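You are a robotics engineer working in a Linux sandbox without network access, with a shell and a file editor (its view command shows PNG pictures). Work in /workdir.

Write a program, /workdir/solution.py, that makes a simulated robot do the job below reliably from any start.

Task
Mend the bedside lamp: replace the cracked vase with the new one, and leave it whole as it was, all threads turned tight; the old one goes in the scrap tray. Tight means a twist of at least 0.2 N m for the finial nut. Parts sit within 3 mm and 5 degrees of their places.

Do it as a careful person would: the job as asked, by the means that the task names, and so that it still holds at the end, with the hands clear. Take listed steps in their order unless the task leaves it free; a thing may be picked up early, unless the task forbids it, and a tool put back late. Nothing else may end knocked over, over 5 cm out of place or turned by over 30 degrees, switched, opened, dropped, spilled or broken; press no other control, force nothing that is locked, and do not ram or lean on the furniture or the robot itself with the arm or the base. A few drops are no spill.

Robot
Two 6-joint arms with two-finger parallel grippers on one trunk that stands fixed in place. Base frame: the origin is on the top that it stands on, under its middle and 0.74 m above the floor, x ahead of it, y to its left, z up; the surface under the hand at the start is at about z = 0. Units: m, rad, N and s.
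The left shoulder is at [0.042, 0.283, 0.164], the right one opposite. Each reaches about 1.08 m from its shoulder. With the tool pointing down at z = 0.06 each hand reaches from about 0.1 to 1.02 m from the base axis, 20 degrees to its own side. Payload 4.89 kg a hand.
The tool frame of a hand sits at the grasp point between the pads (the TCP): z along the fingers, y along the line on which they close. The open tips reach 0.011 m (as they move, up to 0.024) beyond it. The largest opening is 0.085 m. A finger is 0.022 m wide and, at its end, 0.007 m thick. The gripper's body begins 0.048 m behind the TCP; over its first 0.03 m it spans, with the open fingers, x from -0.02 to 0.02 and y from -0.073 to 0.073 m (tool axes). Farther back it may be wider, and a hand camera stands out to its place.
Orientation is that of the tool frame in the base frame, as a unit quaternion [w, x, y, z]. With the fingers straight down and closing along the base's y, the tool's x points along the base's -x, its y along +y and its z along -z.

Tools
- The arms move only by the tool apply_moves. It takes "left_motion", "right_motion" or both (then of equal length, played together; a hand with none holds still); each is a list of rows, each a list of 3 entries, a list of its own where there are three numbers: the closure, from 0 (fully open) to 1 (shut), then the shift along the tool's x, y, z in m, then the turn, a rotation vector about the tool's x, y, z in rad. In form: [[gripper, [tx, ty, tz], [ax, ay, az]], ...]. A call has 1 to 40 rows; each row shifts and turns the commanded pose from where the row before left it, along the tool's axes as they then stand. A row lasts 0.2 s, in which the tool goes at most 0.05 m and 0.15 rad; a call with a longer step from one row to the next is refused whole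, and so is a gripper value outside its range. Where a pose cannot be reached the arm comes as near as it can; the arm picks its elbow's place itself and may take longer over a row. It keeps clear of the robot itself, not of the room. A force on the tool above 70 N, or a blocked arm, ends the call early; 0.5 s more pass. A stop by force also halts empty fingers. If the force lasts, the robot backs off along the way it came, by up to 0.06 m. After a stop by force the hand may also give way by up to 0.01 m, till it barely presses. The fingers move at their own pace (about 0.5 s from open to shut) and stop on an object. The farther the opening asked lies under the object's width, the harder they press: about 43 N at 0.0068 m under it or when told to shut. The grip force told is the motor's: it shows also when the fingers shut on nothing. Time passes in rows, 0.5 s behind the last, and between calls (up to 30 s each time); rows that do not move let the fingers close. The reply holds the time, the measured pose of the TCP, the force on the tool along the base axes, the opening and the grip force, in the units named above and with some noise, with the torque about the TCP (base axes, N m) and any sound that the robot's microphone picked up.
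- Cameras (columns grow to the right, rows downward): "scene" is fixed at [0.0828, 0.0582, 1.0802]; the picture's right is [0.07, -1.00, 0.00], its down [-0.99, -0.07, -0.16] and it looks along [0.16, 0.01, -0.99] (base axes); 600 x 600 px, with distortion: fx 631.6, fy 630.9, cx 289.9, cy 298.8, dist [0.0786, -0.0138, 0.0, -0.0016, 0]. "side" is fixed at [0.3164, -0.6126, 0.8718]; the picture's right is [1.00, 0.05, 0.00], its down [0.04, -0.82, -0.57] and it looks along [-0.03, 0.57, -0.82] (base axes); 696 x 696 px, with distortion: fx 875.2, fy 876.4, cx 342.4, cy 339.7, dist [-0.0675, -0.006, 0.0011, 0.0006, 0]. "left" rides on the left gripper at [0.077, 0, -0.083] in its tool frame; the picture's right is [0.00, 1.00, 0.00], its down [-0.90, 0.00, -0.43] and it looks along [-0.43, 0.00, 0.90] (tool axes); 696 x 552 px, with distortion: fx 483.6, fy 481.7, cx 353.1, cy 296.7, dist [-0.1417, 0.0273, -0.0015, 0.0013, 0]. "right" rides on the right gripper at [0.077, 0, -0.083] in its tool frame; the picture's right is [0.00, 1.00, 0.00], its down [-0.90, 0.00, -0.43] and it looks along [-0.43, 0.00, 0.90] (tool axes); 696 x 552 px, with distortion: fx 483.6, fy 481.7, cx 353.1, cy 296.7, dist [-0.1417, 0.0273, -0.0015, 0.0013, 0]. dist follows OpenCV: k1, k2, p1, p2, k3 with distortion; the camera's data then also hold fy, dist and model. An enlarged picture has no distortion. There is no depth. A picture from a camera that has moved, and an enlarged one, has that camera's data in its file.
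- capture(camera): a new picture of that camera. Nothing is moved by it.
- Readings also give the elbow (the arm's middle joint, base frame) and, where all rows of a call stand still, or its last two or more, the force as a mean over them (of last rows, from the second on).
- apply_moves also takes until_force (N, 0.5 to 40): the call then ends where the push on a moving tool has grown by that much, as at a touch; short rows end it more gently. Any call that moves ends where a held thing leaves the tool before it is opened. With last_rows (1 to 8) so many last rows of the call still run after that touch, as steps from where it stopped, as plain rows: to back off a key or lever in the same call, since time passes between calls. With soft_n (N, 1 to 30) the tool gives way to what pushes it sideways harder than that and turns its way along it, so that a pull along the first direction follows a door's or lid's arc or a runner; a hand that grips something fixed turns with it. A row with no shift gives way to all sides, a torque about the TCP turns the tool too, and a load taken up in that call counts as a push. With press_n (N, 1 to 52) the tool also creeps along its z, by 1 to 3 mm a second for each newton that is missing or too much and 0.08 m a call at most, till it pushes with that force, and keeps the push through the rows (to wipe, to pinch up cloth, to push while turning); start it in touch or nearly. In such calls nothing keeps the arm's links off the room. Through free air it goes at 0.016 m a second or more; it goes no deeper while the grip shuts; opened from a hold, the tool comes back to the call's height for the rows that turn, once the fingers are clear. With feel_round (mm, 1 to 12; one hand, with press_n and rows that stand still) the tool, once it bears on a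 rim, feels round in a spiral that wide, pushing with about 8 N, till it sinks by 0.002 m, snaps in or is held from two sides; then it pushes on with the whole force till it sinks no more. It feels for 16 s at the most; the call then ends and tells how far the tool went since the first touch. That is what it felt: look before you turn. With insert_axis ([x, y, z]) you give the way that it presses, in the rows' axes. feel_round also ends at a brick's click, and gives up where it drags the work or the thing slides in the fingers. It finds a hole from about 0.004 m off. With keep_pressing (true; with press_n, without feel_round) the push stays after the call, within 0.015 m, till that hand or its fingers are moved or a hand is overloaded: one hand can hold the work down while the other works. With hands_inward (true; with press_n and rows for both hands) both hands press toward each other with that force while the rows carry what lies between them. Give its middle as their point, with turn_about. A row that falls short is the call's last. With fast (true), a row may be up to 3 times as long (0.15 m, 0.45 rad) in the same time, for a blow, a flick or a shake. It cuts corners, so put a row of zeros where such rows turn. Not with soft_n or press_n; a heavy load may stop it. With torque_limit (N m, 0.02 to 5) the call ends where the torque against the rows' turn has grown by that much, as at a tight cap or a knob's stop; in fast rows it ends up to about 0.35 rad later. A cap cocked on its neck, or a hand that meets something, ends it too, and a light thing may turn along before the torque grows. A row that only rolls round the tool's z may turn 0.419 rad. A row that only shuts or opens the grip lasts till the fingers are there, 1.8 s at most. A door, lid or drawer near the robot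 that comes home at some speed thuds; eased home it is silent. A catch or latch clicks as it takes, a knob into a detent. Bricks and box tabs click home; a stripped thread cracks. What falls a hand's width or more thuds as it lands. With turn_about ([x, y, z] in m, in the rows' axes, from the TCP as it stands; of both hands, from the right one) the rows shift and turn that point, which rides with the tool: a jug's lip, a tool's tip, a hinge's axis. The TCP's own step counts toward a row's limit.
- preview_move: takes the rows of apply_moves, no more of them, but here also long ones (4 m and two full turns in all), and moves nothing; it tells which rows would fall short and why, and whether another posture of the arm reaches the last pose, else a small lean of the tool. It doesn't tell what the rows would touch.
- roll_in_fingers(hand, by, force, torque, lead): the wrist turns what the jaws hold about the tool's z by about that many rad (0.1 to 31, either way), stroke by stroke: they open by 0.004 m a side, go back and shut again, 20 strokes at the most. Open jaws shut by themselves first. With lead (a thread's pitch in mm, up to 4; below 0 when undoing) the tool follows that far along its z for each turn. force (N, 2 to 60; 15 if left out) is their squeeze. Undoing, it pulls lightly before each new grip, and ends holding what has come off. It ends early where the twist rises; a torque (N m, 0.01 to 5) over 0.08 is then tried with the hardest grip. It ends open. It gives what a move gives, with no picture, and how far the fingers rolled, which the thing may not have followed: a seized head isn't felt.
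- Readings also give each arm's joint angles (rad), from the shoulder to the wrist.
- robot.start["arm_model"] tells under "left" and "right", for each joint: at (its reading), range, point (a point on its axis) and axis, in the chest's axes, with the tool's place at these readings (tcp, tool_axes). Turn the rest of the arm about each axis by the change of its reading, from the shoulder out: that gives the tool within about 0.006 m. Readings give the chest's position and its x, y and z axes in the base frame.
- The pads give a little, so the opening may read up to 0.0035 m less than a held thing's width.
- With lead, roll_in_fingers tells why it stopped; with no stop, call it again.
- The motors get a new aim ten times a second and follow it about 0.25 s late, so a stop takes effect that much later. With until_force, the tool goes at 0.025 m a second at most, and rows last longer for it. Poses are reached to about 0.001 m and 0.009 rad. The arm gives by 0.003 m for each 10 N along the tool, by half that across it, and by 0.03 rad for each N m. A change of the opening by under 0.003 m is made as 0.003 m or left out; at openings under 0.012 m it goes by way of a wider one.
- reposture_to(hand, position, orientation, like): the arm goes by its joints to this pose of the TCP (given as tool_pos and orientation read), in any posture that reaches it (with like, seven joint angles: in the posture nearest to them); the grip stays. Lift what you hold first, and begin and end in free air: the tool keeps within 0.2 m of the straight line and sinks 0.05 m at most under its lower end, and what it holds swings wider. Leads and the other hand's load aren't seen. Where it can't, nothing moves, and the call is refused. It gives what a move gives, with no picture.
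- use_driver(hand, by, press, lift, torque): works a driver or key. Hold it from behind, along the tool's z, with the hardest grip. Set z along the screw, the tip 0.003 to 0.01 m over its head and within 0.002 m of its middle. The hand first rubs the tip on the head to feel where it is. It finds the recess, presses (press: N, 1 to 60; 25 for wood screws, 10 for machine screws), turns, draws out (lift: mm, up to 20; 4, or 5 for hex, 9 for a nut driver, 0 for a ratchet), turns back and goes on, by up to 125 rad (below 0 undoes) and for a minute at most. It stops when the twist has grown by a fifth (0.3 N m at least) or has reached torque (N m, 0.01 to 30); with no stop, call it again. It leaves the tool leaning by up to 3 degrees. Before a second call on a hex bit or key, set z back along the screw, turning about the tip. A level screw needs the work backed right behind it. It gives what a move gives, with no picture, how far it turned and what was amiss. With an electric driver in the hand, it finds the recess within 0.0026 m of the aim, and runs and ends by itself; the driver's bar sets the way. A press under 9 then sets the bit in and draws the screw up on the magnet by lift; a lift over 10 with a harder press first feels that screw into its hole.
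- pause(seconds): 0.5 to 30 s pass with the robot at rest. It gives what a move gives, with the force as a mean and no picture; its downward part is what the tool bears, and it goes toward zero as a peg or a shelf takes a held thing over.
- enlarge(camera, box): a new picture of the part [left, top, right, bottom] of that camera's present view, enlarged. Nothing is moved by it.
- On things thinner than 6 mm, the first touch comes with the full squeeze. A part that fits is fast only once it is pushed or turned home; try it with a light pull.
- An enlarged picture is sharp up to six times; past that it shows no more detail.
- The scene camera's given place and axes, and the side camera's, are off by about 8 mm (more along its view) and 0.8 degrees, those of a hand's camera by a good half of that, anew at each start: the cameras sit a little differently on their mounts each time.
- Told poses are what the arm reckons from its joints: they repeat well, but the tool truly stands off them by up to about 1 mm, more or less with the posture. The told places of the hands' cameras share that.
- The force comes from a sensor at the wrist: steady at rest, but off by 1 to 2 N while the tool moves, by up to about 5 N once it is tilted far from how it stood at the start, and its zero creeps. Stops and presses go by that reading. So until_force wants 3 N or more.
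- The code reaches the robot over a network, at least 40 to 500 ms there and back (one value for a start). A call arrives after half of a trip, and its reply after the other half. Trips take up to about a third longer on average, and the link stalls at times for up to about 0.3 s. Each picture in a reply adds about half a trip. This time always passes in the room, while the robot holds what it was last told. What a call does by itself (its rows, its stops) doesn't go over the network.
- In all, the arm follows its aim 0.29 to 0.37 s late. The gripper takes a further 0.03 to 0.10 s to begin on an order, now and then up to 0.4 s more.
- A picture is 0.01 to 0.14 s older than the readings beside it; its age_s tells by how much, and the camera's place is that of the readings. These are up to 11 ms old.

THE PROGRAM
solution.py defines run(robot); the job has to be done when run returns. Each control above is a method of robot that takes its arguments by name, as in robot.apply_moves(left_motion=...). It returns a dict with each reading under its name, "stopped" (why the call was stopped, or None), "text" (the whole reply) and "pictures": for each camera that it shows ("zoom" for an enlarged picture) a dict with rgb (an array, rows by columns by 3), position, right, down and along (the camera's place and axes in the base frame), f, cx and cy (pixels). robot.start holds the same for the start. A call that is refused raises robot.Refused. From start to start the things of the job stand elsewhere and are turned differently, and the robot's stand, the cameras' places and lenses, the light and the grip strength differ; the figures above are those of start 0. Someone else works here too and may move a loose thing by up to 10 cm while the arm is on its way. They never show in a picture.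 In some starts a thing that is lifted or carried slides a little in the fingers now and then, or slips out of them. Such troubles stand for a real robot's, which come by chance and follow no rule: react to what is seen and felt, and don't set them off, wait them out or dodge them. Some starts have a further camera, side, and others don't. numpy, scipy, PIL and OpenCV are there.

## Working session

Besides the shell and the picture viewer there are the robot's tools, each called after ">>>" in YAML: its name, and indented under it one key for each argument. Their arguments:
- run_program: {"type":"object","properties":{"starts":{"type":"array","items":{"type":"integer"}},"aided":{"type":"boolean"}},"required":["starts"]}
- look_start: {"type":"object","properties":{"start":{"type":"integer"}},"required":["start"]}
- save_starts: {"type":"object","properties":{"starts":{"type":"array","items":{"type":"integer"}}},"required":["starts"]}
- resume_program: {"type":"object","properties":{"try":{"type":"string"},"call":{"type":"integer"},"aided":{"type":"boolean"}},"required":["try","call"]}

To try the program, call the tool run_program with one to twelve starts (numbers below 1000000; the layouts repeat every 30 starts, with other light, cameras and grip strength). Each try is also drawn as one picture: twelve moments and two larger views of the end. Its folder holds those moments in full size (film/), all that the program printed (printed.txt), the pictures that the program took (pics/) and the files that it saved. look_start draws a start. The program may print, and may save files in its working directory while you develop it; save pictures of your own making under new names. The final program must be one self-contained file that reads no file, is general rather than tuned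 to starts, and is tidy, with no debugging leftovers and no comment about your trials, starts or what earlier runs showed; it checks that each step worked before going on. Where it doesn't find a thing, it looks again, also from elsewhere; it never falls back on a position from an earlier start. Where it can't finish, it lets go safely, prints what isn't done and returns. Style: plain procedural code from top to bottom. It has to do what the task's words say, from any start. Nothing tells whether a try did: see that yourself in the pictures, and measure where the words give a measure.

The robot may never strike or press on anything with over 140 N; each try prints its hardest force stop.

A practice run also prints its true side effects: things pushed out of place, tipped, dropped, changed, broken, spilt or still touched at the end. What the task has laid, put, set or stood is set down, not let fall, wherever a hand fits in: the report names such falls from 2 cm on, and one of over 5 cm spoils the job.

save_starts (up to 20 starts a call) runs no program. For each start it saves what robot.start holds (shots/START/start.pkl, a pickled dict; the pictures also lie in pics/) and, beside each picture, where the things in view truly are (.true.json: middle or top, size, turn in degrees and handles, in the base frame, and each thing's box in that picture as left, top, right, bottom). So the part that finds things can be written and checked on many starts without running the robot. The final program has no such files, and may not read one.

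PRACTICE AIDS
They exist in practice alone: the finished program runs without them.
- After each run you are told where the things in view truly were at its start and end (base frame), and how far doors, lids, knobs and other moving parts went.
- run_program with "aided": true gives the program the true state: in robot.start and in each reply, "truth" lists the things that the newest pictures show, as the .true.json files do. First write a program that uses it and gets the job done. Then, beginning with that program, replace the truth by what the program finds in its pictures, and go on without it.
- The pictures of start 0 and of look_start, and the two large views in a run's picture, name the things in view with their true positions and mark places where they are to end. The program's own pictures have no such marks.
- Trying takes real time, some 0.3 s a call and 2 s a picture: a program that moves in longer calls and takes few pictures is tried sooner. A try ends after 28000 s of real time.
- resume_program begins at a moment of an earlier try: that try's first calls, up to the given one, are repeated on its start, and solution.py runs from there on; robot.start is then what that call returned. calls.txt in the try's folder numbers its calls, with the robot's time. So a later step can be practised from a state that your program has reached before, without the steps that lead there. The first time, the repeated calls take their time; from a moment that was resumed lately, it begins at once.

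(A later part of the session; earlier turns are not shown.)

```bash
cd /workdir && ls runs/015_start7 | head -20 && cut -c1-230 runs/015_start7/log.txt | sed -n 1,140p
```

```text
calls.txt
film
film.png
log.txt
pics
printed.txt
s001_right_.pkl
s002_right_.pkl
s003_right_.pkl
s004_right_.pkl
s005_right_.pkl
s006_right_.pkl
s007_right_.pkl
s008_right_.pkl
s009_right_.pkl
s010_right_.pkl
s011_right_.pkl
s012_right_.pkl
s013_right_.pkl
s014_right_.pkl
   0.0 > survey 
   0.0  route [0.557, 0.5737, 0.4641, 0.05, 0.0] -> [np.float64(0.42), np.float64(0.46), np.float64(0.46)]
   1.8    #2 l [0.5571, 0.5738, 0.4638, 0.048, -0.0] F[0.1, 1.0, 0.2] T-0.02 w0.0853 
   6.7    #3 l [-0.0589, 0.9259, 0.4647, 1.5453, -0.0028] F[1.0, 0.2, -0.1] T-0.01 w0.0853 
   6.7  route [0.46, -0.36, 0.48, 0.0, -0.4] -> [np.float64(0.46), np.float64(0.48), np.float64(0.48)]
   9.7    #5 r [0.4602, -0.3596, 0.4803, 0.0016, -0.3987] F[3.2, -0.8, -1.3] T0.0 w0.0853 
   9.7    view1 #6
   9.7  route [0.36, -0.1, 0.5, 0.0, -0.4] -> [np.float64(0.48), np.float64(0.5), np.float64(0.5)]
  12.4    #8 r [0.3598, -0.0997, 0.4997, 0.0004, -0.3987] F[1.8, -0.3, -0.6] T0.02 w0.0853 
  12.4    view2 #9
  12.4  route [0.24, 0.16, 0.44, 1.2, -0.1] -> [np.float64(0.5), np.float64(0.44), np.float64(0.44)]
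  15.8    #11 r [0.2407, 0.1597, 0.4396, 1.2003, -0.1027] F[0.1, -0.3, 0.2] T-0.01 w0.0853 
  15.8    view3 #12
  15.8  recognise shade (view1,view2,view3) -> ([0.2739, 0.1027, 0.113],ax[0.0, 0.0, 1.0])
  15.8  > calibrate_on_lamp ([0.2739, 0.1027, 0.113],ax[0.0, 0.0, 1.0])
  15.8   route [0.2671, 0.0633, 0.275, 1.4, 0.68] -> [np.float64(0.44), np.float64(0.28), np.float64(0.28)]
  18.8     #14 r [0.2676, 0.0638, 0.2749, 1.4046, 0.6819] F[0.8, -1.1, -2.1] T0.13 w0.0853 
  18.8     view4 #15
  18.8   route [0.2739, 0.1027, 0.275, 3.2432, 0.0] -> [np.float64(0.27), np.float64(0.28), np.float64(0.28)]
  23.3     #17 r [0.2739, 0.1028, 0.2745, 3.2376, 0.0001] F[-0.6, -0.5, -0.1] T-0.01 w0.0853 
  23.3     view5 #18
  23.3   route [0.2739, 0.1027, 0.275, 1.7432, 0.0] -> [np.float64(0.27), np.float64(0.28), np.float64(0.28)]
  27.1     #20 r [0.2739, 0.1027, 0.2743, 1.7393, 0.0015] F[-0.2, -0.4, 0.2] T0.0 w0.0853 
  27.1     view6 #21
  27.1   route [0.2739, 0.1027, 0.275, 0.1432, 0.0] -> [np.float64(0.27), np.float64(0.28), np.float64(0.28)]
  31.0     #23 r [0.2737, 0.1026, 0.276, 0.1482, 0.002] F[-0.4, -0.5, -0.1] T-0.01 w0.0853 
  31.0     view7 #24
  31.0   route [0.2739, 0.1027, 0.275, -1.3568, 0.0] -> [np.float64(0.28), np.float64(0.28), np.float64(0.28)]
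  34.8     #26 r [0.2738, 0.1028, 0.2748, -1.361, 0.0013] F[-0.4, -0.2, 0.2] T0.01 w0.0853 
  34.8     view8 #27
  34.8  calibrate_on_lamp  -> True mount [-0.4  0.1 -2.9 -6.  -6.7 -5.3] lamp [0.27467356 0.1002492  0.        ]
  34.8  recognise leaflet (view1,view2,view3) -> None
  34.8  recognise tray (view1,view2,view3) -> ([0.2589, -0.1103, 0.0],ax[0.0, 0.0, 1.0])
  34.8  recognise new vase (view1,view2,view3) -> ([0.1068, 0.1346, 0.0],ax[0.0, 0.0, 1.0])
  34.8  route [0.2, 0.05, 0.45, 2.2, 0.0] -> [np.float64(0.27), np.float64(0.45), np.float64(0.45)]
  44.5    #29 r [0.1994, 0.0492, 0.4513, 2.2036, 0.0009] F[0.2, -0.4, -0.2] T-0.01 w0.0853 
  44.5    view9 #30
  44.5  route [0.33, 0.1, 0.45, 0.6, 0.0] -> [np.float64(0.45), np.float64(0.45), np.float64(0.45)]
  48.4    #32 r [0.3308, 0.1003, 0.4486, 0.6011, -0.0051] F[0.2, -0.9, -0.8] T-0.01 w0.0853 
  48.4    view10 #33
  48.4  route [0.42, -0.25, 0.42, 1.2, -0.2] -> [np.float64(0.45), np.float64(0.42), np.float64(0.42)]
  51.8    #35 r [0.419, -0.2506, 0.4219, 1.1979, -0.1973] F[0.4, 0.0, 0.7] T0.0 w0.0853 
  51.8    view11 #36
  51.8  route [0.45, -0.3, 0.45, -1.8, 0.0] -> [np.float64(0.42), np.float64(0.45), np.float64(0.45)]
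  58.0    #38 r [0.4501, -0.2994, 0.4494, -1.799, 0.0028] F[0.2, 0.4, -0.6] T-0.01 w0.0853 
  58.0    view12 #39
  58.0  recognise leaflet (view1,view2,view3,..7) -> ([0.5403, 0.0153, 0.0],ax[0.0, 0.0, 1.0])
  58.0 > bring finial put_aside
  58.0  > take_from_rod finial
  58.0   route [0.2747, 0.1002, 0.316, -1.8607, 0.0] -> [np.float64(0.45), np.float64(0.32), np.float64(0.32)]
  63.6     #41 r [0.2748, 0.1002, 0.3148, -1.8602, 0.0032] F[0.3, -1.0, -0.1] T0.01 w0.0504 
  63.6     view13 #42
  63.6     rod finial ev 0.72 match 0.89 dz -0.0
  63.6   on_rod finial view13 -> True
  67.8     #43 r [0.275, 0.1001, 0.2371, -1.8602, -0.0008] F[-0.1, -0.1, 0.2] T0.0 w0.0504 
  68.7     #44 r [0.2752, 0.1003, 0.2363, -1.8602, 0.0016] F[0.2, -0.2, 0.2] T0.0 w0.0504 
  69.6     #45 r [0.2752, 0.1002, 0.2361, -1.8602, 0.0032] F[0.2, -0.4, 0.1] T0.0 w0.0504 
  70.5     #46 r [0.2741, 0.0998, 0.2358, -1.8602, -0.0008] F[0.5, -0.6, 0.2] T0.0 w0.0504 
  71.8     #47 r [0.2745, 0.0996, 0.2363, -1.8618, -0.0064] F[0.7, -3.9, 0.8] T-0.02 w0.0260 
  71.8   > unscrew 
  75.4      #48 r [0.2742, 0.0997, 0.2373, 3.7383, -0.0031] F[1.1, -0.1, 0.6] T-0.04 w0.0260 
  76.3      #49 r [0.2742, 0.0997, 0.2373, 3.7383, -0.0031] F[1.2, 0.1, -4.8] T0.01 w0.0260 
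  77.2      #50 r [0.2742, 0.0997, 0.2373, 3.7383, -0.0031] F[0.5, -0.4, -0.1] T0.01 w0.0260 
  77.2    on_thread  -> True
  82.3      #51 r [0.2746, 0.1001, 0.2371, -1.8602, -0.0052] F[2.9, -1.9, 0.4] T-0.02 w0.0265 
  85.8      #52 r [0.2747, 0.1003, 0.2387, 3.7402, -0.0063] F[3.7, 1.4, 0.2] T-0.03 w0.0265 
  86.6      #53 r [0.2747, 0.1003, 0.2388, 3.7402, -0.0063] F[4.3, 2.0, -4.7] T-0.03 w0.0265 
  87.5      #54 r [0.2747, 0.1003, 0.2388, 3.7402, -0.0063] F[3.8, 1.4, 0.0] T-0.03 w0.0265 
  87.5    on_thread  -> True
  92.8      #55 r [0.2746, 0.1002, 0.2392, -1.8646, -0.002] F[1.4, -1.3, 0.5] T0.0 w0.0269 
  96.5      #56 r [0.2744, 0.1002, 0.2403, 3.7446, -0.0044] F[-0.2, -0.4, 0.1] T-0.03 w0.0269 
  97.4      #57 r [0.2744, 0.1002, 0.2403, 3.7427, -0.0044] F[0.1, 0.2, -5.5] T0.02 w0.0269 
  98.3      #58 r [0.2744, 0.1002, 0.2403, 3.7427, -0.0044] F[-0.7, -0.7, -0.8] T0.01 w0.0269 
  98.3    on_thread  -> True
 103.3      #59 r [0.2744, 0.1, 0.24, -1.859, -0.0072] F[1.1, -0.9, 1.0] T-0.03 w0.0265 
 106.9      #60 r [0.2748, 0.1001, 0.2414, 3.7364, -0.0044] F[0.5, -0.8, 0.0] T-0.02 w0.0265 
 108.0      #61 r [0.2748, 0.1001, 0.2414, 3.7364, -0.0031] F[0.9, -0.5, -5.7] T0.02 w0.0265 
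 108.8      #62 r [0.2748, 0.1, 0.2414, 3.7364, -0.0056] F[0.2, -1.7, -1.1] T0.02 w0.0265 
 108.8    on_thread  -> True
 113.7      #63 r [0.2748, 0.1, 0.2418, -1.869, -0.002] F[1.5, -0.7, 1.2] T-0.03 w0.0269 
 117.4      #64 r [0.2746, 0.1001, 0.2431, 3.7427, -0.0019] F[0.1, -0.7, -0.3] T-0.04 w0.0269 
 118.2      #65 r [0.2746, 0.1001, 0.2431, 3.7427, -0.0019] F[0.4, 0.1, -6.1] T0.02 w0.0269 
 119.1      #66 r [0.2746, 0.1001, 0.243, 3.7427, -0.0019] F[-0.3, -0.8, -1.3] T0.02 w0.0269 
 119.1    on_thread  -> True
 124.2      #67 r [0.2747, 0.1001, 0.2429, -1.8646, -0.0088] F[1.0, -0.1, -0.7] T-0.01 w0.0269 
 128.0      #68 r [0.2747, 0.1002, 0.2443, 3.7402, -0.0038] F[0.8, -0.7, -0.7] T-0.03 w0.0269 
 128.8      #69 r [0.2747, 0.1002, 0.2443, 3.7427, -0.0038] F[0.9, -0.1, -5.9] T0.0 w0.0269 
 129.7      #70 r [0.2747, 0.1002, 0.2443, 3.7427, -0.0038] F[0.5, -0.7, -3.7] T0.0 w0.0269 
 129.7    on_thread  -> True
 134.8      #71 r [0.2746, 0.1001, 0.2446, -1.8546, -0.0004] F[2.1, -0.8, 0.4] T-0.04 w0.0269 
 138.3      #72 r [0.274, 0.1002, 0.2453, 3.7402, -0.0025] F[0.1, -0.6, -0.9] T0.01 w0.0269 
 139.2      #73 r [0.274, 0.1003, 0.2474, 3.7383, -0.0031] F[0.0, -0.9, -1.3] T0.01 w0.0269 
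 139.2    on_thread  -> False
 142.4      #74 r [0.274, 0.1001, 0.2598, 3.7383, -0.0031] F[-0.2, -0.1, -0.7] T0.0 w0.0269 
 143.3    #75 r [0.2742, 0.1003, 0.2761, 3.7383, -0.0026] F[0.0, 0.2, -1.4] T-0.01 w0.0269 
 143.3    view14 #76
 143.3  still_held right -> True err [-0.2, 0.5, -0.2] tilt 1
 143.3  > set_aside right
 143.3   route [0.2804, 0.2805, 0.0673, 0.8829, -0.0064] -> [np.float64(0.28), np.float64(0.28), np.float64(0.07)]
 146.5     #78 r [0.2767, 0.1772, 0.2798, 2.5114, -0.0069] F[0.1, -1.1, -0.1] T-0.01 w0.0000 STOP heard: thud stopped in row 11 (right hand): the held thing left the tool; the commanded pose is now the measured one
 146.5  set_aside  -> False
 146.5  > give_up_hold right
 148.0     #79 r [0.277, 0.1772, 0.28, 2.5114, -0.005] F[-0.1, -1.1, -0.1] T-0.01 w0.0853 
 148.0   !! MOVED finial [0.219, 0.477, 0.015] -> [0.247, 0.63, 0.014] tilt 84
 149.2     #81 r [0.2761, 0.1773, 0.36, 2.5114, -0.0044] F[0.2, 0.3, -0.2] T-0.01 w0.0853 
 149.2  > take_from_table finial
 149.2   > locate right finial [0.2772, 0.1768, 0.015]
 149.2    route [0.2842, 0.2028, 0.2313, 1.3094, -0.3] -> [np.float64(0.36), np.float64(0.23), np.float64(0.23)]
 152.3      #83 r [0.2841, 0.2029, 0.2306, 1.3072, -0.3004] F[0.4, -0.3, 1.3] T0.0 w0.0853 
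 152.3      view15 #84
 152.3    recognise finial (view15) -> None
 152.3    route [0.2845, 0.2041, 0.2114, 1.3094, -0.3] -> [np.float64(0.23), np.float64(0.21), np.float64(0.21)]
 154.0      #86 r [0.2847, 0.2042, 0.2118, 1.3074, -0.2988] F[0.1, 0.1, 0.9] T0.0 w0.0853 
 154.0      view16 #87
 154.0    recognise finial (view16) -> None
 154.0    route [0.2819, 0.1941, 0.3606, 1.3094, -0.3] -> [np.float64(0.21), np.float64(0.36), np.float64(0.36)]
 156.2      #89 r [0.283, 0.1935, 0.3607, 1.3163, -0.3039] F[0.0, -0.4, 0.6] T-0.02 w0.0853 
 156.2      view17 #90
 156.2    recognise finial (view17) -> None
 156.2    route [0.2845, 0.2041, 0.2114, 1.3094, -0.3] -> [np.float64(0.36), np.float64(0.21), np.float64(0.21)]
 158.3      #92 r [0.2846, 0.2054, 0.2114, 1.3067, -0.298] F[0.6, 0.0, 0.6] T-0.02 w0.0853 
 158.3      view18 #93
 158.3    recognise finial (view18) -> None
 158.3    route [0.46, -0.36, 0.48, 0.0, -0.4] -> [np.float64(0.21), np.float64(0.48), np.float64(0.48)]
 163.1      #95 r [0.4601, -0.3608, 0.4792, -0.0008, -0.4007] F[2.8, -0.3, -0.6] T0.04 w0.0853 
 163.1      view19 #96
 163.1    route [0.36, -0.1, 0.5, 0.0, -0.4] -> [np.float64(0.48), np.float64(0.5), np.float64(0.5)]
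 166.1      #98 r [0.3594, -0.0999, 0.4994, 0.0031, -0.3968] F[2.5, -1.3, -1.1] T-0.02 w0.0853 
 166.1      view20 #99
 166.1    route [0.24, 0.16, 0.44, 1.2, -0.1] -> [np.float64(0.5), np.float64(0.44), np.float64(0.44)]
 169.4      #101 r [0.2398, 0.1603, 0.4405, 1.1975, -0.0971] F[1.3, -0.8, 0.2] T-0.03 w0.0853 
 169.4      view21 #102
 169.4    route [0.2, 0.05, 0.45, 2.2, 0.0] -> [np.float64(0.44), np.float64(0.45), np.float64(0.45)]
 172.4      #104 r [0.2009, 0.0503, 0.4508, 2.2036, 0.0018] F[0.8, 0.0, 0.0] T-0.01 w0.0853 
 172.4      view22 #105
 172.4    route [0.33, 0.1, 0.45, 0.6, 0.0] -> [np.float64(0.45), np.float64(0.45), np.float64(0.45)]
 176.3      #107 r [0.3299, 0.0992, 0.4491, 0.5967, 0.0001] F[-0.3, -0.6, -0.4] T0.0 w0.0853 
 176.3      view23 #108
 176.3    route [0.42, -0.25, 0.42, 1.2, -0.2] -> [np.float64(0.45), np.float64(0.42), np.float64(0.42)]
 179.9      #110 r [0.42, -0.25, 0.4187, 1.1954, -0.1989] F[0.2, 0.3, 0.6] T0.0 w0.0853 
```

View /workdir/runs/015_start7/film.png

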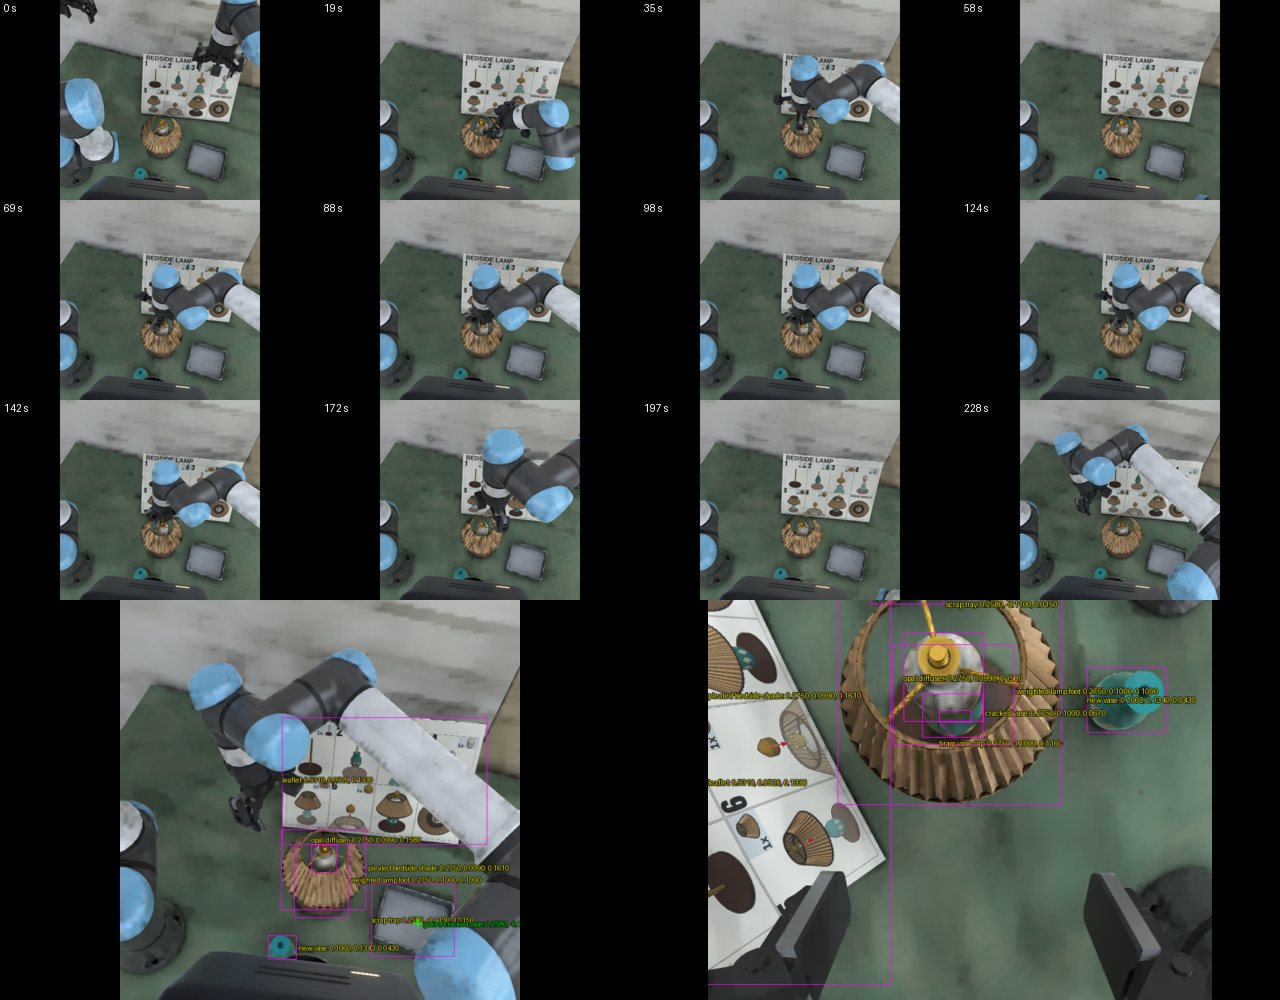

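```bash
cd /workdir && grep -n -v '^ *[0-9.]* *#' runs/015_start3/log.txt | sed 's/np.float64//g' | grep -v 'route' | cut -c1-170 | sed -n 1,150p
```

```text
1:   0.0 > survey 
7:  12.2    view1 #6
10:  15.5    view2 #9
13:  19.5    view3 #12
14:  19.5  recognise shade (view1,view2,view3) -> ([0.2769, 0.0996, 0.113],ax[0.0, 0.0, 1.0])
15:  19.5  > calibrate_on_lamp ([0.2769, 0.0996, 0.113],ax[0.0, 0.0, 1.0])
18:  23.2     view4 #15
21:  28.4     view5 #18
24:  32.7     view6 #21
27:  37.3     view7 #24
30:  41.6     view8 #27
31:  41.6  calibrate_on_lamp  -> True mount [ 1.2 -0.   1.4 -1.   5.3 -0.6] lamp [0.27414254 0.10049761 0.        ]
32:  41.6  recognise leaflet (view1,view2,view3) -> ([0.6464, 0.0056, 0.0],ax[0.0, 0.0, 1.0])
33:  41.6  recognise tray (view1,view2,view3) -> ([0.3868, -0.2164, 0.0],ax[0.0, 0.0, 1.0])
34:  41.6  recognise new vase (view1,view2,view3) -> ([0.3282, 0.2106, 0.0],ax[0.0, 0.0, 1.0])
35:  41.6 > bring finial put_aside
36:  41.6  > take_from_rod finial
39:  47.3     view9 #30
40:  47.3     rod finial ev 0.75 match 0.68 dz -2.2
41:  47.3   on_rod finial view9 -> True
44:  54.2   > unscrew 
48:  60.4    on_thread  -> True
53:  71.6    on_thread  -> True
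58:  82.7    on_thread  -> True
63:  93.8    on_thread  -> True
68: 105.1    on_thread  -> True
73: 116.4    on_thread  -> True
77: 126.4    on_thread  -> False
80: 131.1    view10 #61
81: 131.1  still_held right -> True err [-0.8, -0.1, -0.7] tilt 1
82: 131.1  > set_aside right
85: 138.4     view11 #64
86: 138.4   still_held right -> True err [-0.3, 0.7, 0.1] tilt 1
89: 144.1   lower right 0.035 -> True
92: 147.2     view12 #70
93: 147.2     refit finial score 0.87 moved 0.2
94: 147.2   seen_in_place finial (view12) -> True err [0.0, 0.7, 0.0] tilt 0
95: 147.2 > bring shade put_aside
96: 147.2  > take_from_rod shade
99: 150.8     view13 #73
100: 150.8     rod shade ev 0.89 match 0.97 dz -0.0
101: 150.8   on_rod shade view13 -> True
109: 163.5    view14 #81
110: 163.5  still_held right -> True err [-1.1, 0.3, 0.9] tilt 1
111: 163.5  > set_aside right
114: 167.7     view15 #84
115: 167.7   still_held right -> True err [-0.7, 0.3, 0.1] tilt 1
118: 173.1   lower right 0.035 -> True
121: 176.2     view16 #90
122: 176.2     refit shade score 0.94 moved 0.4
123: 176.2   seen_in_place shade (view16) -> True err [-1.5, 0.4, 0.0] tilt 0
124: 176.2 > bring diffuser put_aside
125: 176.2  > take_from_rod diffuser
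128: 180.7     view17 #93
129: 180.7     rod diffuser ev 0.59 match 0.77 dz -0.2
130: 180.7   on_rod diffuser view17 -> True
138: 193.8    view18 #101
139: 193.8  still_held right -> True err [-0.9, 0.6, -0.9] tilt 0
140: 193.8  > set_aside right
143: 197.8     view19 #104
144: 197.8   still_held right -> True err [-0.1, 0.4, -0.4] tilt 0
147: 203.3   lower right 0.035 -> True
150: 206.4     view20 #110
151: 206.4     refit diffuser score 0.58 moved 0.2
152: 206.4   seen_in_place diffuser (view20) -> True err [-1.0, -0.1, 0.0] tilt 0
153: 206.4 > bring cap put_aside
154: 206.4  > take_from_rod cap
157: 209.4     view21 #113
158: 209.4     rod cap ev 0.72 match 0.92 dz -0.3
159: 209.4   on_rod cap view21 -> True
167: 222.9    view22 #121
168: 222.9  still_held right -> True err [-0.1, -0.0, -0.6] tilt 1
169: 222.9  > set_aside right
172: 226.9     view23 #124
173: 226.9   still_held right -> True err [-0.7, 0.7, 0.0] tilt 0
176: 232.5   lower right 0.035 -> True
179: 235.5     view24 #130
180: 235.5     refit cap score 1.00 moved 0.9
181: 235.5   seen_in_place cap (view24) -> True err [-1.1, -0.5, 0.0] tilt 0
182: 235.5 > bring old vase scrap
183: 235.5  > take_from_rod old vase
186: 238.6     view25 #133
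187: 238.6     rod old vase ev 0.49 match 0.48 dz -0.1
188: 238.6   on_rod old vase view25 -> True
196: 252.8  still_held right -> False err [-0.0, -0.1, 142.2] tilt 0
197: 252.8  > give_up_hold right
202: 259.3     view26 #146
203: 259.3     rod old vase ev 0.38 match 0.65 dz 0.7
204: 259.3   on_rod old vase view26 -> True
205: 259.3  > take_from_rod old vase
208: 262.3     view27 #149
209: 262.3     rod old vase ev 0.54 match 0.48 dz 0.1
210: 262.3   on_rod old vase view27 -> True
218: 276.4    view28 #157
219: 276.4  still_held right -> True err [-0.3, 0.4, -0.1] tilt 0
220: 276.4  > scrap old vase
223: 281.7     view29 #160
224: 281.7   still_held right -> True err [0.0, -0.6, -2.3] tilt 0 SLID [ 1.6 -0.4  2.6]
225: 281.7     view30 #161
226: 281.7     refit tray score 0.55 moved 3.7
227: 281.7   seen_in_place tray (view30) -> True
229: 284.1     view31 #163
230: 284.1   still_held right -> True err [0.1, -0.9, -2.9] tilt 0
233: 290.7   lower right 0.035 -> True
236: 293.8     view32 #169
237: 293.8 > bring new vase thread
238: 293.8  > take_from_table new vase
239: 293.8   > locate right new vase [0.3282, 0.2106, 0.0425]
242: 300.4      view33 #172
243: 300.4    recognise new vase (view33) -> ([0.3274, 0.2097, 0.0],ax[0.0, 0.0, 1.0])
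244: 300.4      refit new vase score 0.92 moved 0.1
245: 300.4   locate  -> view33 err [-0.5, 0.8, -0.5] tilt 0
248: 305.3     view34 #175
249: 305.3     refit new vase score 0.56 moved 0.9
250: 305.3   seen_in_place new vase (view33,view34) -> True err [-0.5, 0.7, -0.5] tilt 0
252: 309.9     view35 #177
253: 309.9     refit new vase score 0.50 moved 1.4
254: 309.9   seen_in_place new vase (view33,view34,view35) -> True err [-0.5, 0.7, -0.5] tilt 0
261: 318.1    view36 #184
262: 318.1  still_held right -> True err [-1.4, 0.3, -0.2] tilt 1
263: 318.1  > thread new vase
266: 322.4     view37 #187
267: 322.4   still_held right -> True err [-0.1, 1.5, -3.0] tilt 1 SLID [ 2.1 -0.3  2.6]
268: 322.4     view38 #188
273: 330.4   lower right 0.014 -> False
275: 334.4   lower right 0.193 -> True
276: 334.4     view39 #194
277: 334.4   still_held right -> True err [0.2, 0.5, -4.0] tilt 1
279: 342.6   lower right 0.135 -> True
282: 345.7     view40 #199
283: 345.7     rod new vase ev 0.52 match 0.51 dz 0.3
284: 345.7   on_rod new vase view40 -> True
285: 345.7 > bring cap thread
286: 345.7  > take_from_table cap
287: 345.7   > locate right cap [0.1399, 0.0195, 0.007]
290: 349.3      view41 #202
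291: 349.3    recognise cap (view41) -> ([0.1399, 0.0202, 0.0],ax[0.0, 0.0, 1.0])
292: 349.3      refit cap score 0.88 moved 0.7
293: 349.3   locate  -> view41 err [-1.2, -0.5, 0.0] tilt 0
296: 355.5     view42 #205
297: 355.5     refit cap score 1.00 moved 0.2
298: 355.5   seen_in_place cap (view41,view42) -> True err [-1.0, -0.5, 0.0] tilt 0
300: 360.1     view43 #207
301: 360.1     refit cap score 0.98 moved 1.0
302: 360.1   seen_in_place cap (view41,view42,view43) -> True err [-1.1, -0.5, 0.0] tilt 0
307: 365.6    view44 #212
308: 365.6  still_held right -> True err [-0.8, -1.2, -0.6] tilt 0
309: 365.6  > thread cap
312: 369.5     view45 #215
313: 369.5   still_held right -> True err [-0.2, 0.4, -0.3] tilt 0
```

```bash
cd /workdir && sed 's/np.float64//g' runs/015_start3/log.txt | cut -c1-250 | sed -n '189,201p;269,281p'; grep -n -v '^ *[0-9.]* *#' runs/015_start3/log.txt | sed 's/np.float64//g' | grep -v 'route' | cut -c1-150 | sed -n 151,260p
```

```text
 243.4     #134 r [0.2704, 0.0938, 0.0633, 1.1416, 0.6817] F[0.1, 0.4, 0.9] T-0.01 w0.0851 
 244.5     #135 r [0.2705, 0.0947, 0.0637, 1.1346, 0.6738] F[0.5, 0.4, 0.9] T0.03 w0.0851 
 245.7     #136 r [0.272, 0.0948, 0.0644, 1.1422, 0.6828] F[0.6, 0.6, 0.4] T0.02 w0.0851 
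 246.8     #137 r [0.2723, 0.0949, 0.0633, 1.1422, 0.6828] F[0.4, 0.8, 0.8] T-0.01 w0.0851 
 249.0     #138 r [0.2716, 0.0949, 0.0635, 1.1422, 0.6828] F[-0.3, 0.8, 0.5] T0.05 w0.0560 
 250.6    #139 r [0.2716, 0.0949, 0.0834, 1.1413, 0.6833] F[0.5, 0.9, -1.7] T-0.02 w0.0560 
 252.8    #140 r [0.2715, 0.0952, 0.2063, 1.1417, 0.6722] F[1.9, 1.2, -0.2] T0.06 w0.0101 STOP stopped in row 7 (right hand): the held thing left the tool; the commanded pose is now the measured one
 252.8  still_held right -> False err [-0.0, -0.1, 142.2] tilt 0
 252.8  > give_up_hold right
 255.1     #141 r [0.2715, 0.095, 0.2067, 1.1417, 0.6722] F[0.6, 0.5, 0.5] T0.02 w0.0848 
 256.7     #143 r [0.2498, 0.0491, 0.2691, 1.1433, 0.6738] F[1.2, 0.8, 0.1] T0.05 w0.0851 
 256.7   route [0.2781, 0.044, 0.183, 1.6402, 0.3] -> [(0.27), (0.18), (0.18)]
 259.3     #145 r [0.2785, 0.0439, 0.1827, 1.6379, 0.3027] F[0.3, -0.3, 0.4] T0.02 w0.0848 
 324.4     #189 r [0.2716, 0.0936, 0.2877, 1.1431, 0.6875] F[0.7, 0.5, -1.2] T0.04 w0.0569 
 326.3     #190 r [0.2711, 0.0942, 0.267, 1.1438, 0.6964] F[0.7, 0.0, 0.0] T0.07 w0.0569 
 327.4     #191 r [0.2711, 0.0946, 0.2676, 1.1353, 0.688] F[0.6, 0.8, -0.7] T0.02 w0.0569 
 330.4     #192 r [0.271, 0.0947, 0.2537, 1.1353, 0.688] F[0.9, 0.4, -0.7] T0.07 w0.0569 
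 330.4   lower right 0.014 -> False
 334.4     #193 r [0.2709, 0.0942, 0.196, 1.1351, 0.6854] F[0.7, 0.6, -1.2] T0.02 w0.0569 STOP 
 334.4   lower right 0.193 -> True
 334.4     view39 #194
 334.4   still_held right -> True err [0.2, 0.5, -4.0] tilt 1
 342.6     #195 r [0.2717, 0.0947, 0.0634, 1.1332, 0.6874] F[1.0, 0.5, 1.4] T0.05 w0.0563 STOP 
 342.6   lower right 0.135 -> True
 344.2     #196 r [0.2716, 0.0947, 0.0633, 1.1332, 0.6874] F[0.5, 0.5, 0.9] T0.03 w0.0851 
 345.7     #198 r [0.25, 0.0486, 0.1244, 1.1343, 0.6894] F[1.2, 0.7, 0.5] T0.05 w0.0851 
314: 369.5     view46 #216
320: 378.6   lower right 0.014 -> False
322: 383.9   lower right 0.108 -> True
323: 383.9     view47 #223
324: 383.9   still_held right -> True err [-0.6, -0.2, -0.5] tilt 0
326: 386.5   lower right 0.025 -> True
329: 389.8     view48 #228
330: 389.8     rod cap ev 0.79 match 0.91 dz 0.2
331: 389.8   on_rod cap view48 -> True
332: 389.8 > bring diffuser thread
333: 389.8  > take_from_table diffuser
334: 389.8   > locate right diffuser [0.34, -0.0401, 0.035]
337: 392.5      view49 #231
338: 392.5    recognise diffuser (view49) -> ([0.3402, -0.0397, 0.0],ax[0.0, 0.0, 1.0])
339: 392.5      refit diffuser score 0.98 moved 0.0
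340: 392.5   locate  -> view49 err [-0.8, 0.3, 0.0] tilt 0
343: 396.5     view50 #234
344: 396.5     refit diffuser score 0.59 moved 0.7
345: 396.5   seen_in_place diffuser (view49,view50) -> True err [-0.8, -0.0, 0.0] tilt 0
347: 401.0     view51 #236
348: 401.0     refit diffuser score 0.40 moved 0.1
349: 401.0   seen_in_place diffuser (view49,view50,view51) -> True err [-0.8, 0.0, 0.0] tilt 0
356: 409.2    view52 #243
357: 409.2  still_held right -> True err [-0.5, 0.1, 0.1] tilt 0
358: 409.2  > thread diffuser
361: 413.1     view53 #246
362: 413.1   still_held right -> True err [-0.6, -0.5, -0.2] tilt 1
363: 413.1     view54 #247
370: 423.3   lower right 0.014 -> False
372: 429.0   lower right 0.094 -> True
375: 432.1     view55 #258
376: 432.1     rod diffuser ev 0.58 match 0.76 dz -0.4
377: 432.1   on_rod diffuser view55 -> True
378: 432.1 > bring shade thread
379: 432.1  > take_from_table shade
380: 432.1   > locate right shade [0.0795, 0.1994, 0.0494]
381: 432.1    UNREACHABLE [0.0779, 0.2311, 0.196, 1.6215, -0.3]
384: 439.4      view56 #262
385: 439.4    recognise shade (view56) -> ([0.0794, 0.1999, 0.0],ax[0.0, 0.0, 1.0])
386: 439.4      refit shade score 0.93 moved 0.0
387: 439.4   locate  -> view56 err [-1.6, 0.9, 0.0] tilt 0
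390: 442.1     view57 #265
391: 442.1     refit shade score 0.94 moved 0.6
392: 442.1   seen_in_place shade (view56,view57) -> True err [-1.6, 0.7, 0.0] tilt 0
394: 446.6     view58 #267
395: 446.6     refit shade score 0.94 moved 0.8
396: 446.6   seen_in_place shade (view56,view57,view58) -> True err [-1.5, 0.5, 0.0] tilt 0
401: 452.2    view59 #272
402: 452.2  still_held right -> True err [-0.2, 0.2, -0.1] tilt 0
403: 452.2  > thread shade
406: 456.4     view60 #275
407: 456.4   still_held right -> True err [0.6, 0.8, 0.0] tilt 0
414: 469.6   lower right 0.014 -> False
416: 471.6   lower right 0.024 -> True
419: 474.6     view61 #286
420: 474.6     rod shade ev 0.90 match 0.96 dz -0.1
421: 474.6   on_rod shade view61 -> True
422: 474.6 > bring finial screw_on
423: 474.6  > take_from_table finial
424: 474.6   > locate right finial [0.201, -0.0593, 0.015]
427: 477.6      view62 #289
428: 477.6    recognise finial (view62) -> ([0.2008, -0.0594, 0.0],ax[0.0, 0.0, 1.0])
429: 477.6      refit finial score 1.00 moved 0.1
430: 477.6   locate  -> view62 err [-0.2, 0.7, 0.0] tilt 0
433: 480.7     view63 #292
434: 480.7     refit finial score 0.87 moved 0.2
435: 480.7   seen_in_place finial (view62,view63) -> True err [-0.2, 0.7, 0.0] tilt 0
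437: 485.3     view64 #294
438: 485.3     refit finial score 0.98 moved 1.3
439: 485.3   seen_in_place finial (view62,view63,view64) -> True err [-0.2, 0.6, 0.0] tilt 0
444: 490.8    view65 #299
445: 490.8  still_held right -> True err [-0.3, 0.8, -0.7] tilt 1
446: 490.8  > screw_on finial
449: 498.1     view66 #302
450: 498.1   still_held right -> True err [-0.9, 0.8, -0.1] tilt 1
457: 507.2   lower right 0.020 -> True
460: 513.1   on_thread  -> False
463: 523.1   !! MOVED new vase [0.275, 0.101, 0.069] -> [0.276, 0.099, 0.074] tilt 0
464: 523.1   !! MOVED cap [0.275, 0.101, 0.118] -> [0.276, 0.099, 0.123] tilt 0
465: 523.1   !! MOVED diffuser [0.274, 0.1, 0.16] -> [0.275, 0.1, 0.165] tilt 0
466: 523.1   !! MOVED shade [0.275, 0.1, 0.163] -> [0.275, 0.099, 0.168] tilt 0
467: 523.1   !! MOVED foot [0.274, 0.1, 0.112] -> [0.275, 0.1, 0.116] tilt 0
473: 531.3   !! MOVED new vase [0.276, 0.1, 0.075] -> [0.276, 0.1, 0.067] tilt 0
474: 531.3   !! MOVED cap [0.276, 0.1, 0.125] -> [0.277, 0.1, 0.116] tilt 0
475: 531.3   !! MOVED diffuser [0.275, 0.101, 0.167] -> [0.276, 0.101, 0.158] tilt 0
476: 531.3   !! MOVED shade [0.275, 0.1, 0.17] -> [0.276, 0.1, 0.161] tilt 0
477: 531.3   !! MOVED foot [0.276, 0.1, 0.118] -> [0.276, 0.1, 0.109] tilt 0
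478: 531.3   lower right 0.020 -> True
481: 537.2   on_thread  -> False
484: 547.2   !! MOVED new vase [0.276, 0.1, 0.067] -> [0.275, 0.1, 0.076] tilt 0
485: 547.2   !! MOVED cap [0.276, 0.101, 0.116] -> [0.275, 0.1, 0.125] tilt 0
486: 547.2   !! MOVED diffuser [0.275, 0.101, 0.158] -> [0.276, 0.101, 0.167] tilt 0
487: 547.2   !! MOVED shade [0.275, 0.1, 0.161] -> [0.275, 0.101, 0.17] tilt 0
488: 547.2   !! MOVED foot [0.276, 0.101, 0.11] -> [0.275, 0.101, 0.118] tilt 0
494: 556.0   !! MOVED new vase [0.275, 0.099, 0.077] -> [0.274, 0.099, 0.067] tilt 0
495: 556.0   !! MOVED cap [0.275, 0.099, 0.126] -> [0.274, 0.099, 0.116] tilt 0
496: 556.0   !! MOVED diffuser [0.274, 0.1, 0.168] -> [0.274, 0.1, 0.158] tilt 0
497: 556.0   !! MOVED shade [0.274, 0.099, 0.171] -> [0.273, 0.099, 0.161] tilt 0
498: 556.0   !! MOVED foot [0.274, 0.099, 0.119] -> [0.274, 0.099, 0.109] tilt 0
499: 556.0   lower right 0.020 -> False
502: 561.9   on_thread  -> False
504: 563.0   !! MOVED new vase [0.274, 0.1, 0.067] -> [0.274, 0.1, 0.077] tilt 0
505: 563.0   !! MOVED cap [0.274, 0.1, 0.116] -> [0.274, 0.1, 0.127] tilt 0
506: 563.0   !! MOVED diffuser [0.274, 0.101, 0.158] -> [0.274, 0.1, 0.169] tilt 0
507: 563.0   !! MOVED shade [0.273, 0.1, 0.161] -> [0.273, 0.1, 0.172] tilt 0
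508: 563.0   !! MOVED foot [0.274, 0.1, 0.11] -> [0.274, 0.1, 0.12] tilt 0
513: 577.5   !! MOVED new vase [0.274, 0.101, 0.077] -> [0.274, 0.1, 0.067] tilt 0
514: 577.5   !! MOVED cap [0.274, 0.101, 0.126] -> [0.274, 0.1, 0.116] tilt 0
515: 577.5   !! MOVED diffuser [0.275, 0.101, 0.168] -> [0.275, 0.101, 0.158] tilt 0
516: 577.5   !! MOVED shade [0.275, 0.102, 0.171] -> [0.274, 0.101, 0.161] tilt 0
```

```bash
cd /workdir && sed 's/np.float64//g' runs/015_start3/log.txt | cut -c1-200 | sed -n '451,462p'; grep -n 'STOP' runs/015_start3/log.txt | grep -v 'STOP $' | cut -c1-330 | tail -5; grep -n -i "stopped" runs/015_start3/calls.txt | head -3; head -c 1500 runs/015_start3/calls.txt | tail -c 600; sed 's/np.float64//g' runs/015_start4/log.txt | grep -n 'refit\|seen_in' | cut -c1-140 | tail -14
```

```text
 499.7     #303 r [0.2745, 0.0998, 0.2761, 3.7446, 0.0038] F[0.0, -0.4, -0.4] T0.03 w0.0268 
 501.6     #304 r [0.2746, 0.101, 0.2532, 3.7364, -0.0037] F[0.4, -1.1, -0.2] T0.04 w0.0268 
 502.7     #305 r [0.2738, 0.1, 0.2526, 3.7383, 0.0029] F[0.8, -0.5, -0.5] T0.02 w0.0268 
 503.8     #306 r [0.2742, 0.101, 0.2522, 3.7465, 0.0007] F[0.2, -0.4, 0.0] T0.01 w0.0268 
 505.0     #307 r [0.2742, 0.1009, 0.253, 3.7383, 0.0007] F[0.2, 0.1, -0.4] T0.01 w0.0268 
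 507.2     #308 r [0.2739, 0.1006, 0.245, 3.7383, 0.0007] F[0.4, -0.4, 0.9] T0.03 w0.0268 STOP 
 507.2   lower right 0.020 -> True
 511.9     #309 r [0.2741, 0.1003, 0.2435, -1.859, 0.0004] F[-0.4, -0.4, 2.6] T0.04 w0.0268 
 513.1     #310 r [0.2741, 0.1003, 0.2435, -1.8618, -0.0012] F[0.2, 0.2, -2.2] T0.01 w0.0268 
 513.1   on_thread  -> False
 514.2     #311 r [0.274, 0.1, 0.246, -1.8602, 0.0048] F[0.8, -0.4, -22.0] T0.02 w0.0268 
 523.1     #312 r [0.274, 0.1, 0.2509, 3.2296, -0.0022] F[0.5, -0.5, -22.2] T0.0 w0.0268 
1231:1403.1     #654 r [0.2777, 0.1021, 0.2622, -1.8718, -0.0052] F[1.1, 0.3, -0.2] T-0.02 w0.0000 STOP stopped in row 1 (right hand): the held thing left the tool; the commanded pose is now the measured one
1261:1430.7      #672 r [0.6582, 0.0855, 0.2812, 1.4762, -0.144] F[-4.1, -1.3, -1.5] T0.05 w0.0844 STOP stops so far: 1, the hardest at 70 N stopped in row 9 (right hand): the force on the tool passed its limit at 70 N (the readings are from after the stop); the commande
1268:1436.3      #677 r [0.6713, 0.1113, 0.3115, 2.6042, -0.2999] F[0.6, -0.6, 1.2] T0.03 w0.0851 STOP stops so far: 1, the hardest at 70 N stopped in row 4 (right hand): the held thing left the tool; the commanded pose is now the measured one
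1290:1477.8      #697 r [0.6745, 0.1093, 0.2436, 2.6023, -0.3312] F[-0.7, 0.3, 1.3] T-0.01 w0.0851 STOP stops so far: 2, the hardest at 70 N stopped in row 37 (right hand): the force on the tool passed its limit at 70 N (the readings are from after the stop); the command
1326:1528.1   #725 r [0.6737, 0.1114, 0.2694, 2.5996, -0.3185] F[0.1, 0.2, 1.2] T0.05 w0.0851 STOP stops so far: 2, the hardest at 70 N stopped in row 2 (right hand): the held thing left the tool; the commanded pose is now the measured one
_moves
44 87.8 s apply_moves
45 91.6 s apply_moves
46 92.7 s apply_moves
47 93.8 s apply_moves
48 99.0 s apply_moves
49 102.9 s apply_moves
50 104.0 s apply_moves
51 105.1 s apply_moves
52 110.4 s apply_moves
53 114.2 s apply_moves
54 115.3 s apply_moves
55 116.4 s apply_moves
56 121.5 s apply_moves
57 125.3 s apply_moves
58 126.4 s apply_moves
59 129.9 s apply_moves
60 131.1 s apply_moves
61 131.3 s capture
62 131.9 s preview_move
63 138.4 s apply_moves
64 138.7 s capture
65 140.8 s apply_moves
66 144.1 s apply_moves
67 145.6 s apply_moves
68 145.9 s preview_move
69 147.2 s apply_moves
70 147367: 424.9     refit diffuser score 0.60 moved 0.7
368: 424.9   seen_in_place diffuser (view54,view55) -> True err [0.4, 0.1, 0.0] tilt 0
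371: 429.6     refit diffuser score 0.32 moved 0.6
372: 429.6   seen_in_place diffuser (view54,view55,view56) -> False err [0.4, 0.1, 0.0] tilt 0
379: 436.3      refit diffuser score 0.96 moved 0.0
384: 442.3     refit diffuser score 0.60 moved 0.6
385: 442.3   seen_in_place diffuser (view57,view58) -> True err [0.2, 0.0, 0.0] tilt 0
388: 447.0     refit diffuser score 0.34 moved 0.7
389: 447.0   seen_in_place diffuser (view57,view58,view59) -> False err [0.2, 0.0, 0.0] tilt 0
396: 453.8      refit diffuser score 0.96 moved 0.0
401: 459.8     refit diffuser score 0.59 moved 0.5
402: 459.8   seen_in_place diffuser (view60,view61) -> True err [0.2, 0.2, 0.0] tilt 0
405: 464.3     refit diffuser score 0.34 moved 0.5
406: 464.3   seen_in_place diffuser (view60,view61,view62) -> False err [0.2, 0.2, 0.0] tilt 0
```

```bash
cd /workdir && cat dev.py sm.py; grep -n "def \|torque_limit\|press_n" old/*.py | head -60
```

```text
import pickle,glob,sys,cv2,numpy as np,time
from sm import load,sheet
exec(''.join(open('src/%s.py'%n).read() for n in('head','shapes','motion','see')))
def reset(): now.green={}; now.mount={'right':np.zeros(6),'left':np.zeros(6)}
def V(f):
    p,r,T=load(f); now.reading=r; h='left' if '_left_' in f else 'right'; v=as_view(p,h); v.rgb=p['rgb']; v.T=T; v.f=f; v.tool=tool_frame(h); return v
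def draw(v,items,reach=None,z=1,crop=False):
    im=cv2.resize(v.rgb,None,fx=z,fy=z,interpolation=cv2.INTER_CUBIC)
    def dots(P,c):
        for a,b in zip(*pixels(v,P)): cv2.circle(im,(int(((a+.5)*z-.5)*16),int(((b+.5)*z-.5)*16)),20,c,-1,cv2.LINE_AA,4)
    for n,pose in items:
        P,N=outline(v,placed(SHAPES[n],pose)); dots(P,(255,0,0))
        if reach: g,w,_=edges(v,P,N,reach,()); dots((P+N*g[:,None])[w>.3],(0,255,255))
    if crop:
        u,w=pixels(v,P); x0,x1,y0,y1=[int(max(0,a*z)) for a in (u.min()-20,u.max()+20,w.min()-20,w.max()+20)]; im=im[y0:y1,x0:x1]
    return im
I=np.eye(3)
HT={'finial':.030,'shade':.096,'diffuser':.070,'cap':.014,'old vase':.085,'new vase':.085,'foot':.219,'leaflet':.265}
def tbase(T,n): return np.array(T[n]['centre'])-[0,0,HT[n]/2] if n!='tray' else np.array(T[n]['top'])*[1,1,0]
import cv2,numpy as np,sys,glob,pickle
def load(f):
    p,r,T=pickle.load(open(f,'rb')); p=dict(p); p['rgb']=cv2.imdecode(p['rgb'],1)[:,:,::-1].copy(); return p,r,T
def sheet(ims,c=3,W=640,H=508,out='/workdir/v/a.png'):
    o=[]
    for n,im in ims:
        s=min(W/im.shape[1],H/im.shape[0]); im=cv2.resize(im,None,fx=s,fy=s,interpolation=cv2.INTER_AREA if s<1 else cv2.INTER_CUBIC)
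        t=np.zeros((H,W,3),np.uint8); t[:im.shape[0],:im.shape[1]]=im[:H,:W,::-1]; cv2.putText(t,n,(5,16),0,0.5,(0,255,255),1); o.append(t)
    while len(o)%c: o.append(o[0]*0)
    cv2.imwrite(out,np.vstack([np.hstack(o[i:i+c]) for i in range(0,len(o),c)]))
if __name__=='__main__':
    fs=[f for a in sys.argv[1:] for f in sorted(glob.glob(a))]
    n=len(fs); c=2 if n<=4 else 3 if n<=9 else 4
    sheet([(f[5:-4],load(f)[0]['rgb']) for f in fs],c,*((640,508) if n<=9 else (480,381)))
old/aided.py:10:def upd(r):
old/aided.py:17:def trace(hand):
old/aided.py:24:def snap(cam,tag):
old/aided.py:28:def base(name):
old/aided.py:30:def obstacles(skip):
old/aided.py:43:def clearance(hand,q,p,R,obs):
old/aided.py:51:def grasp_pose(name,b,az,tilt=None):
old/aided.py:54:def above(pose,z): return np.r_[pose[0][:2],z],pose[1]
old/aided.py:55:def back(pose,d): return pose[0]-d*pose[1][:,2],pose[1]
old/aided.py:56:def room(hand,poses,obs):
old/aided.py:63:def natural(hand,b): return np.arctan2(b[1]-(.42 if hand=='left' else -.42),b[0]-.06)
old/aided.py:64:def choose_az(hand,name,b,skip,pref,tilt=None,azs=None):
old/aided.py:73:def travel(hand,pose,z,opening=None):
old/aided.py:77:def take(hand,name,az,tilt=None):
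old/aided.py:85:def lift(hand,name,z):
old/aided.py:90:def holding(hand): return now.reading[hand+'_grip_width']>.014
old/aided.py:92:def put(hand,name,b,az,tilt=None):
old/aided.py:101:def park(hand,name):
old/aided.py:114:def thread(hand,name,az):
old/aided.py:134:def spin(hand,angle,grip,lead=0.0):
old/aided.py:136:def run(robot):
old/aided.py:143:def job(h):
old/aided.py:204:        play(h,[[1.,STILL,STILL]]+spin(h,5.7,1.,.0015),**(dict(press_n=5) if k<1 else dict(torque_limit=.3)))
old/motion.py:3:def rot(vector):
old/motion.py:7:def rotvec(matrix):
old/motion.py:11:def unit(v):
old/motion.py:15:def heading(azimuth):
old/motion.py:19:def wrap(angle, period=2 * np.pi):
old/motion.py:23:def attitude(azimuth, tilt=0.0):
old/motion.py:28:def tool_pose(hand):
old/motion.py:33:def joints(hand):
old/motion.py:37:def arm_chain(hand, angles):
old/motion.py:51:def solve_arm(hand, position, axes, seed):
old/motion.py:67:def between(start, end, count):
old/motion.py:75:def steps(start, end, stride, turn):
old/motion.py:82:def closure(opening):
old/motion.py:86:def as_rows(start, poses, grip):
old/motion.py:94:def aim(hand):
old/motion.py:102:def play(hand, rows, **options):
old/motion.py:116:def move(hand, path, stride=0.045, opening=None, **options):
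old/motion.py:126:def settle(hand, pose, tolerance=0.0005):
old/motion.py:134:def set_fingers(hand, opening):
old/motion.py:138:def reachable(hand, path):
old/motion.py:144:def lower_to_touch(hand, depth, force=3.5):
old/see.py:5:def as_view(picture, hand):
old/see.py:23:def camera_pose(view):
old/see.py:29:def rays(view, points):
old/see.py:36:def pixels(view, points):
old/see.py:47:def colours(view, points, covers=()):
old/see.py:55:def covered(view, points, pieces, margin=0.0):
old/see.py:68:def ramp(value, low, high):
old/see.py:72:def likeness(colour, kind):
old/see.py:88:def lathe(*profile):
old/see.py:94:def box(xs, ys, zs):
old/see.py:98:def placed(pieces, pose):
old/see.py:102:def finger_pieces(hand):
old/see.py:111:def outline(view, pieces):
old/see.py:128:def edges(view, points, normals, reach, covers):
old/see.py:148:def fit(pieces, pose, views, spread, reaches, calibrate=False, covers=()):
old/x.py:1:def run(robot):
```

```bash
cd /workdir && python3 sm.py 'runs/015_start3/s00[123]*' 'runs/015_start7/s00[123]*' runs/015_start3/s029* runs/015_start3/s037* runs/015_start4/s056*
```

```text
(no output)
```

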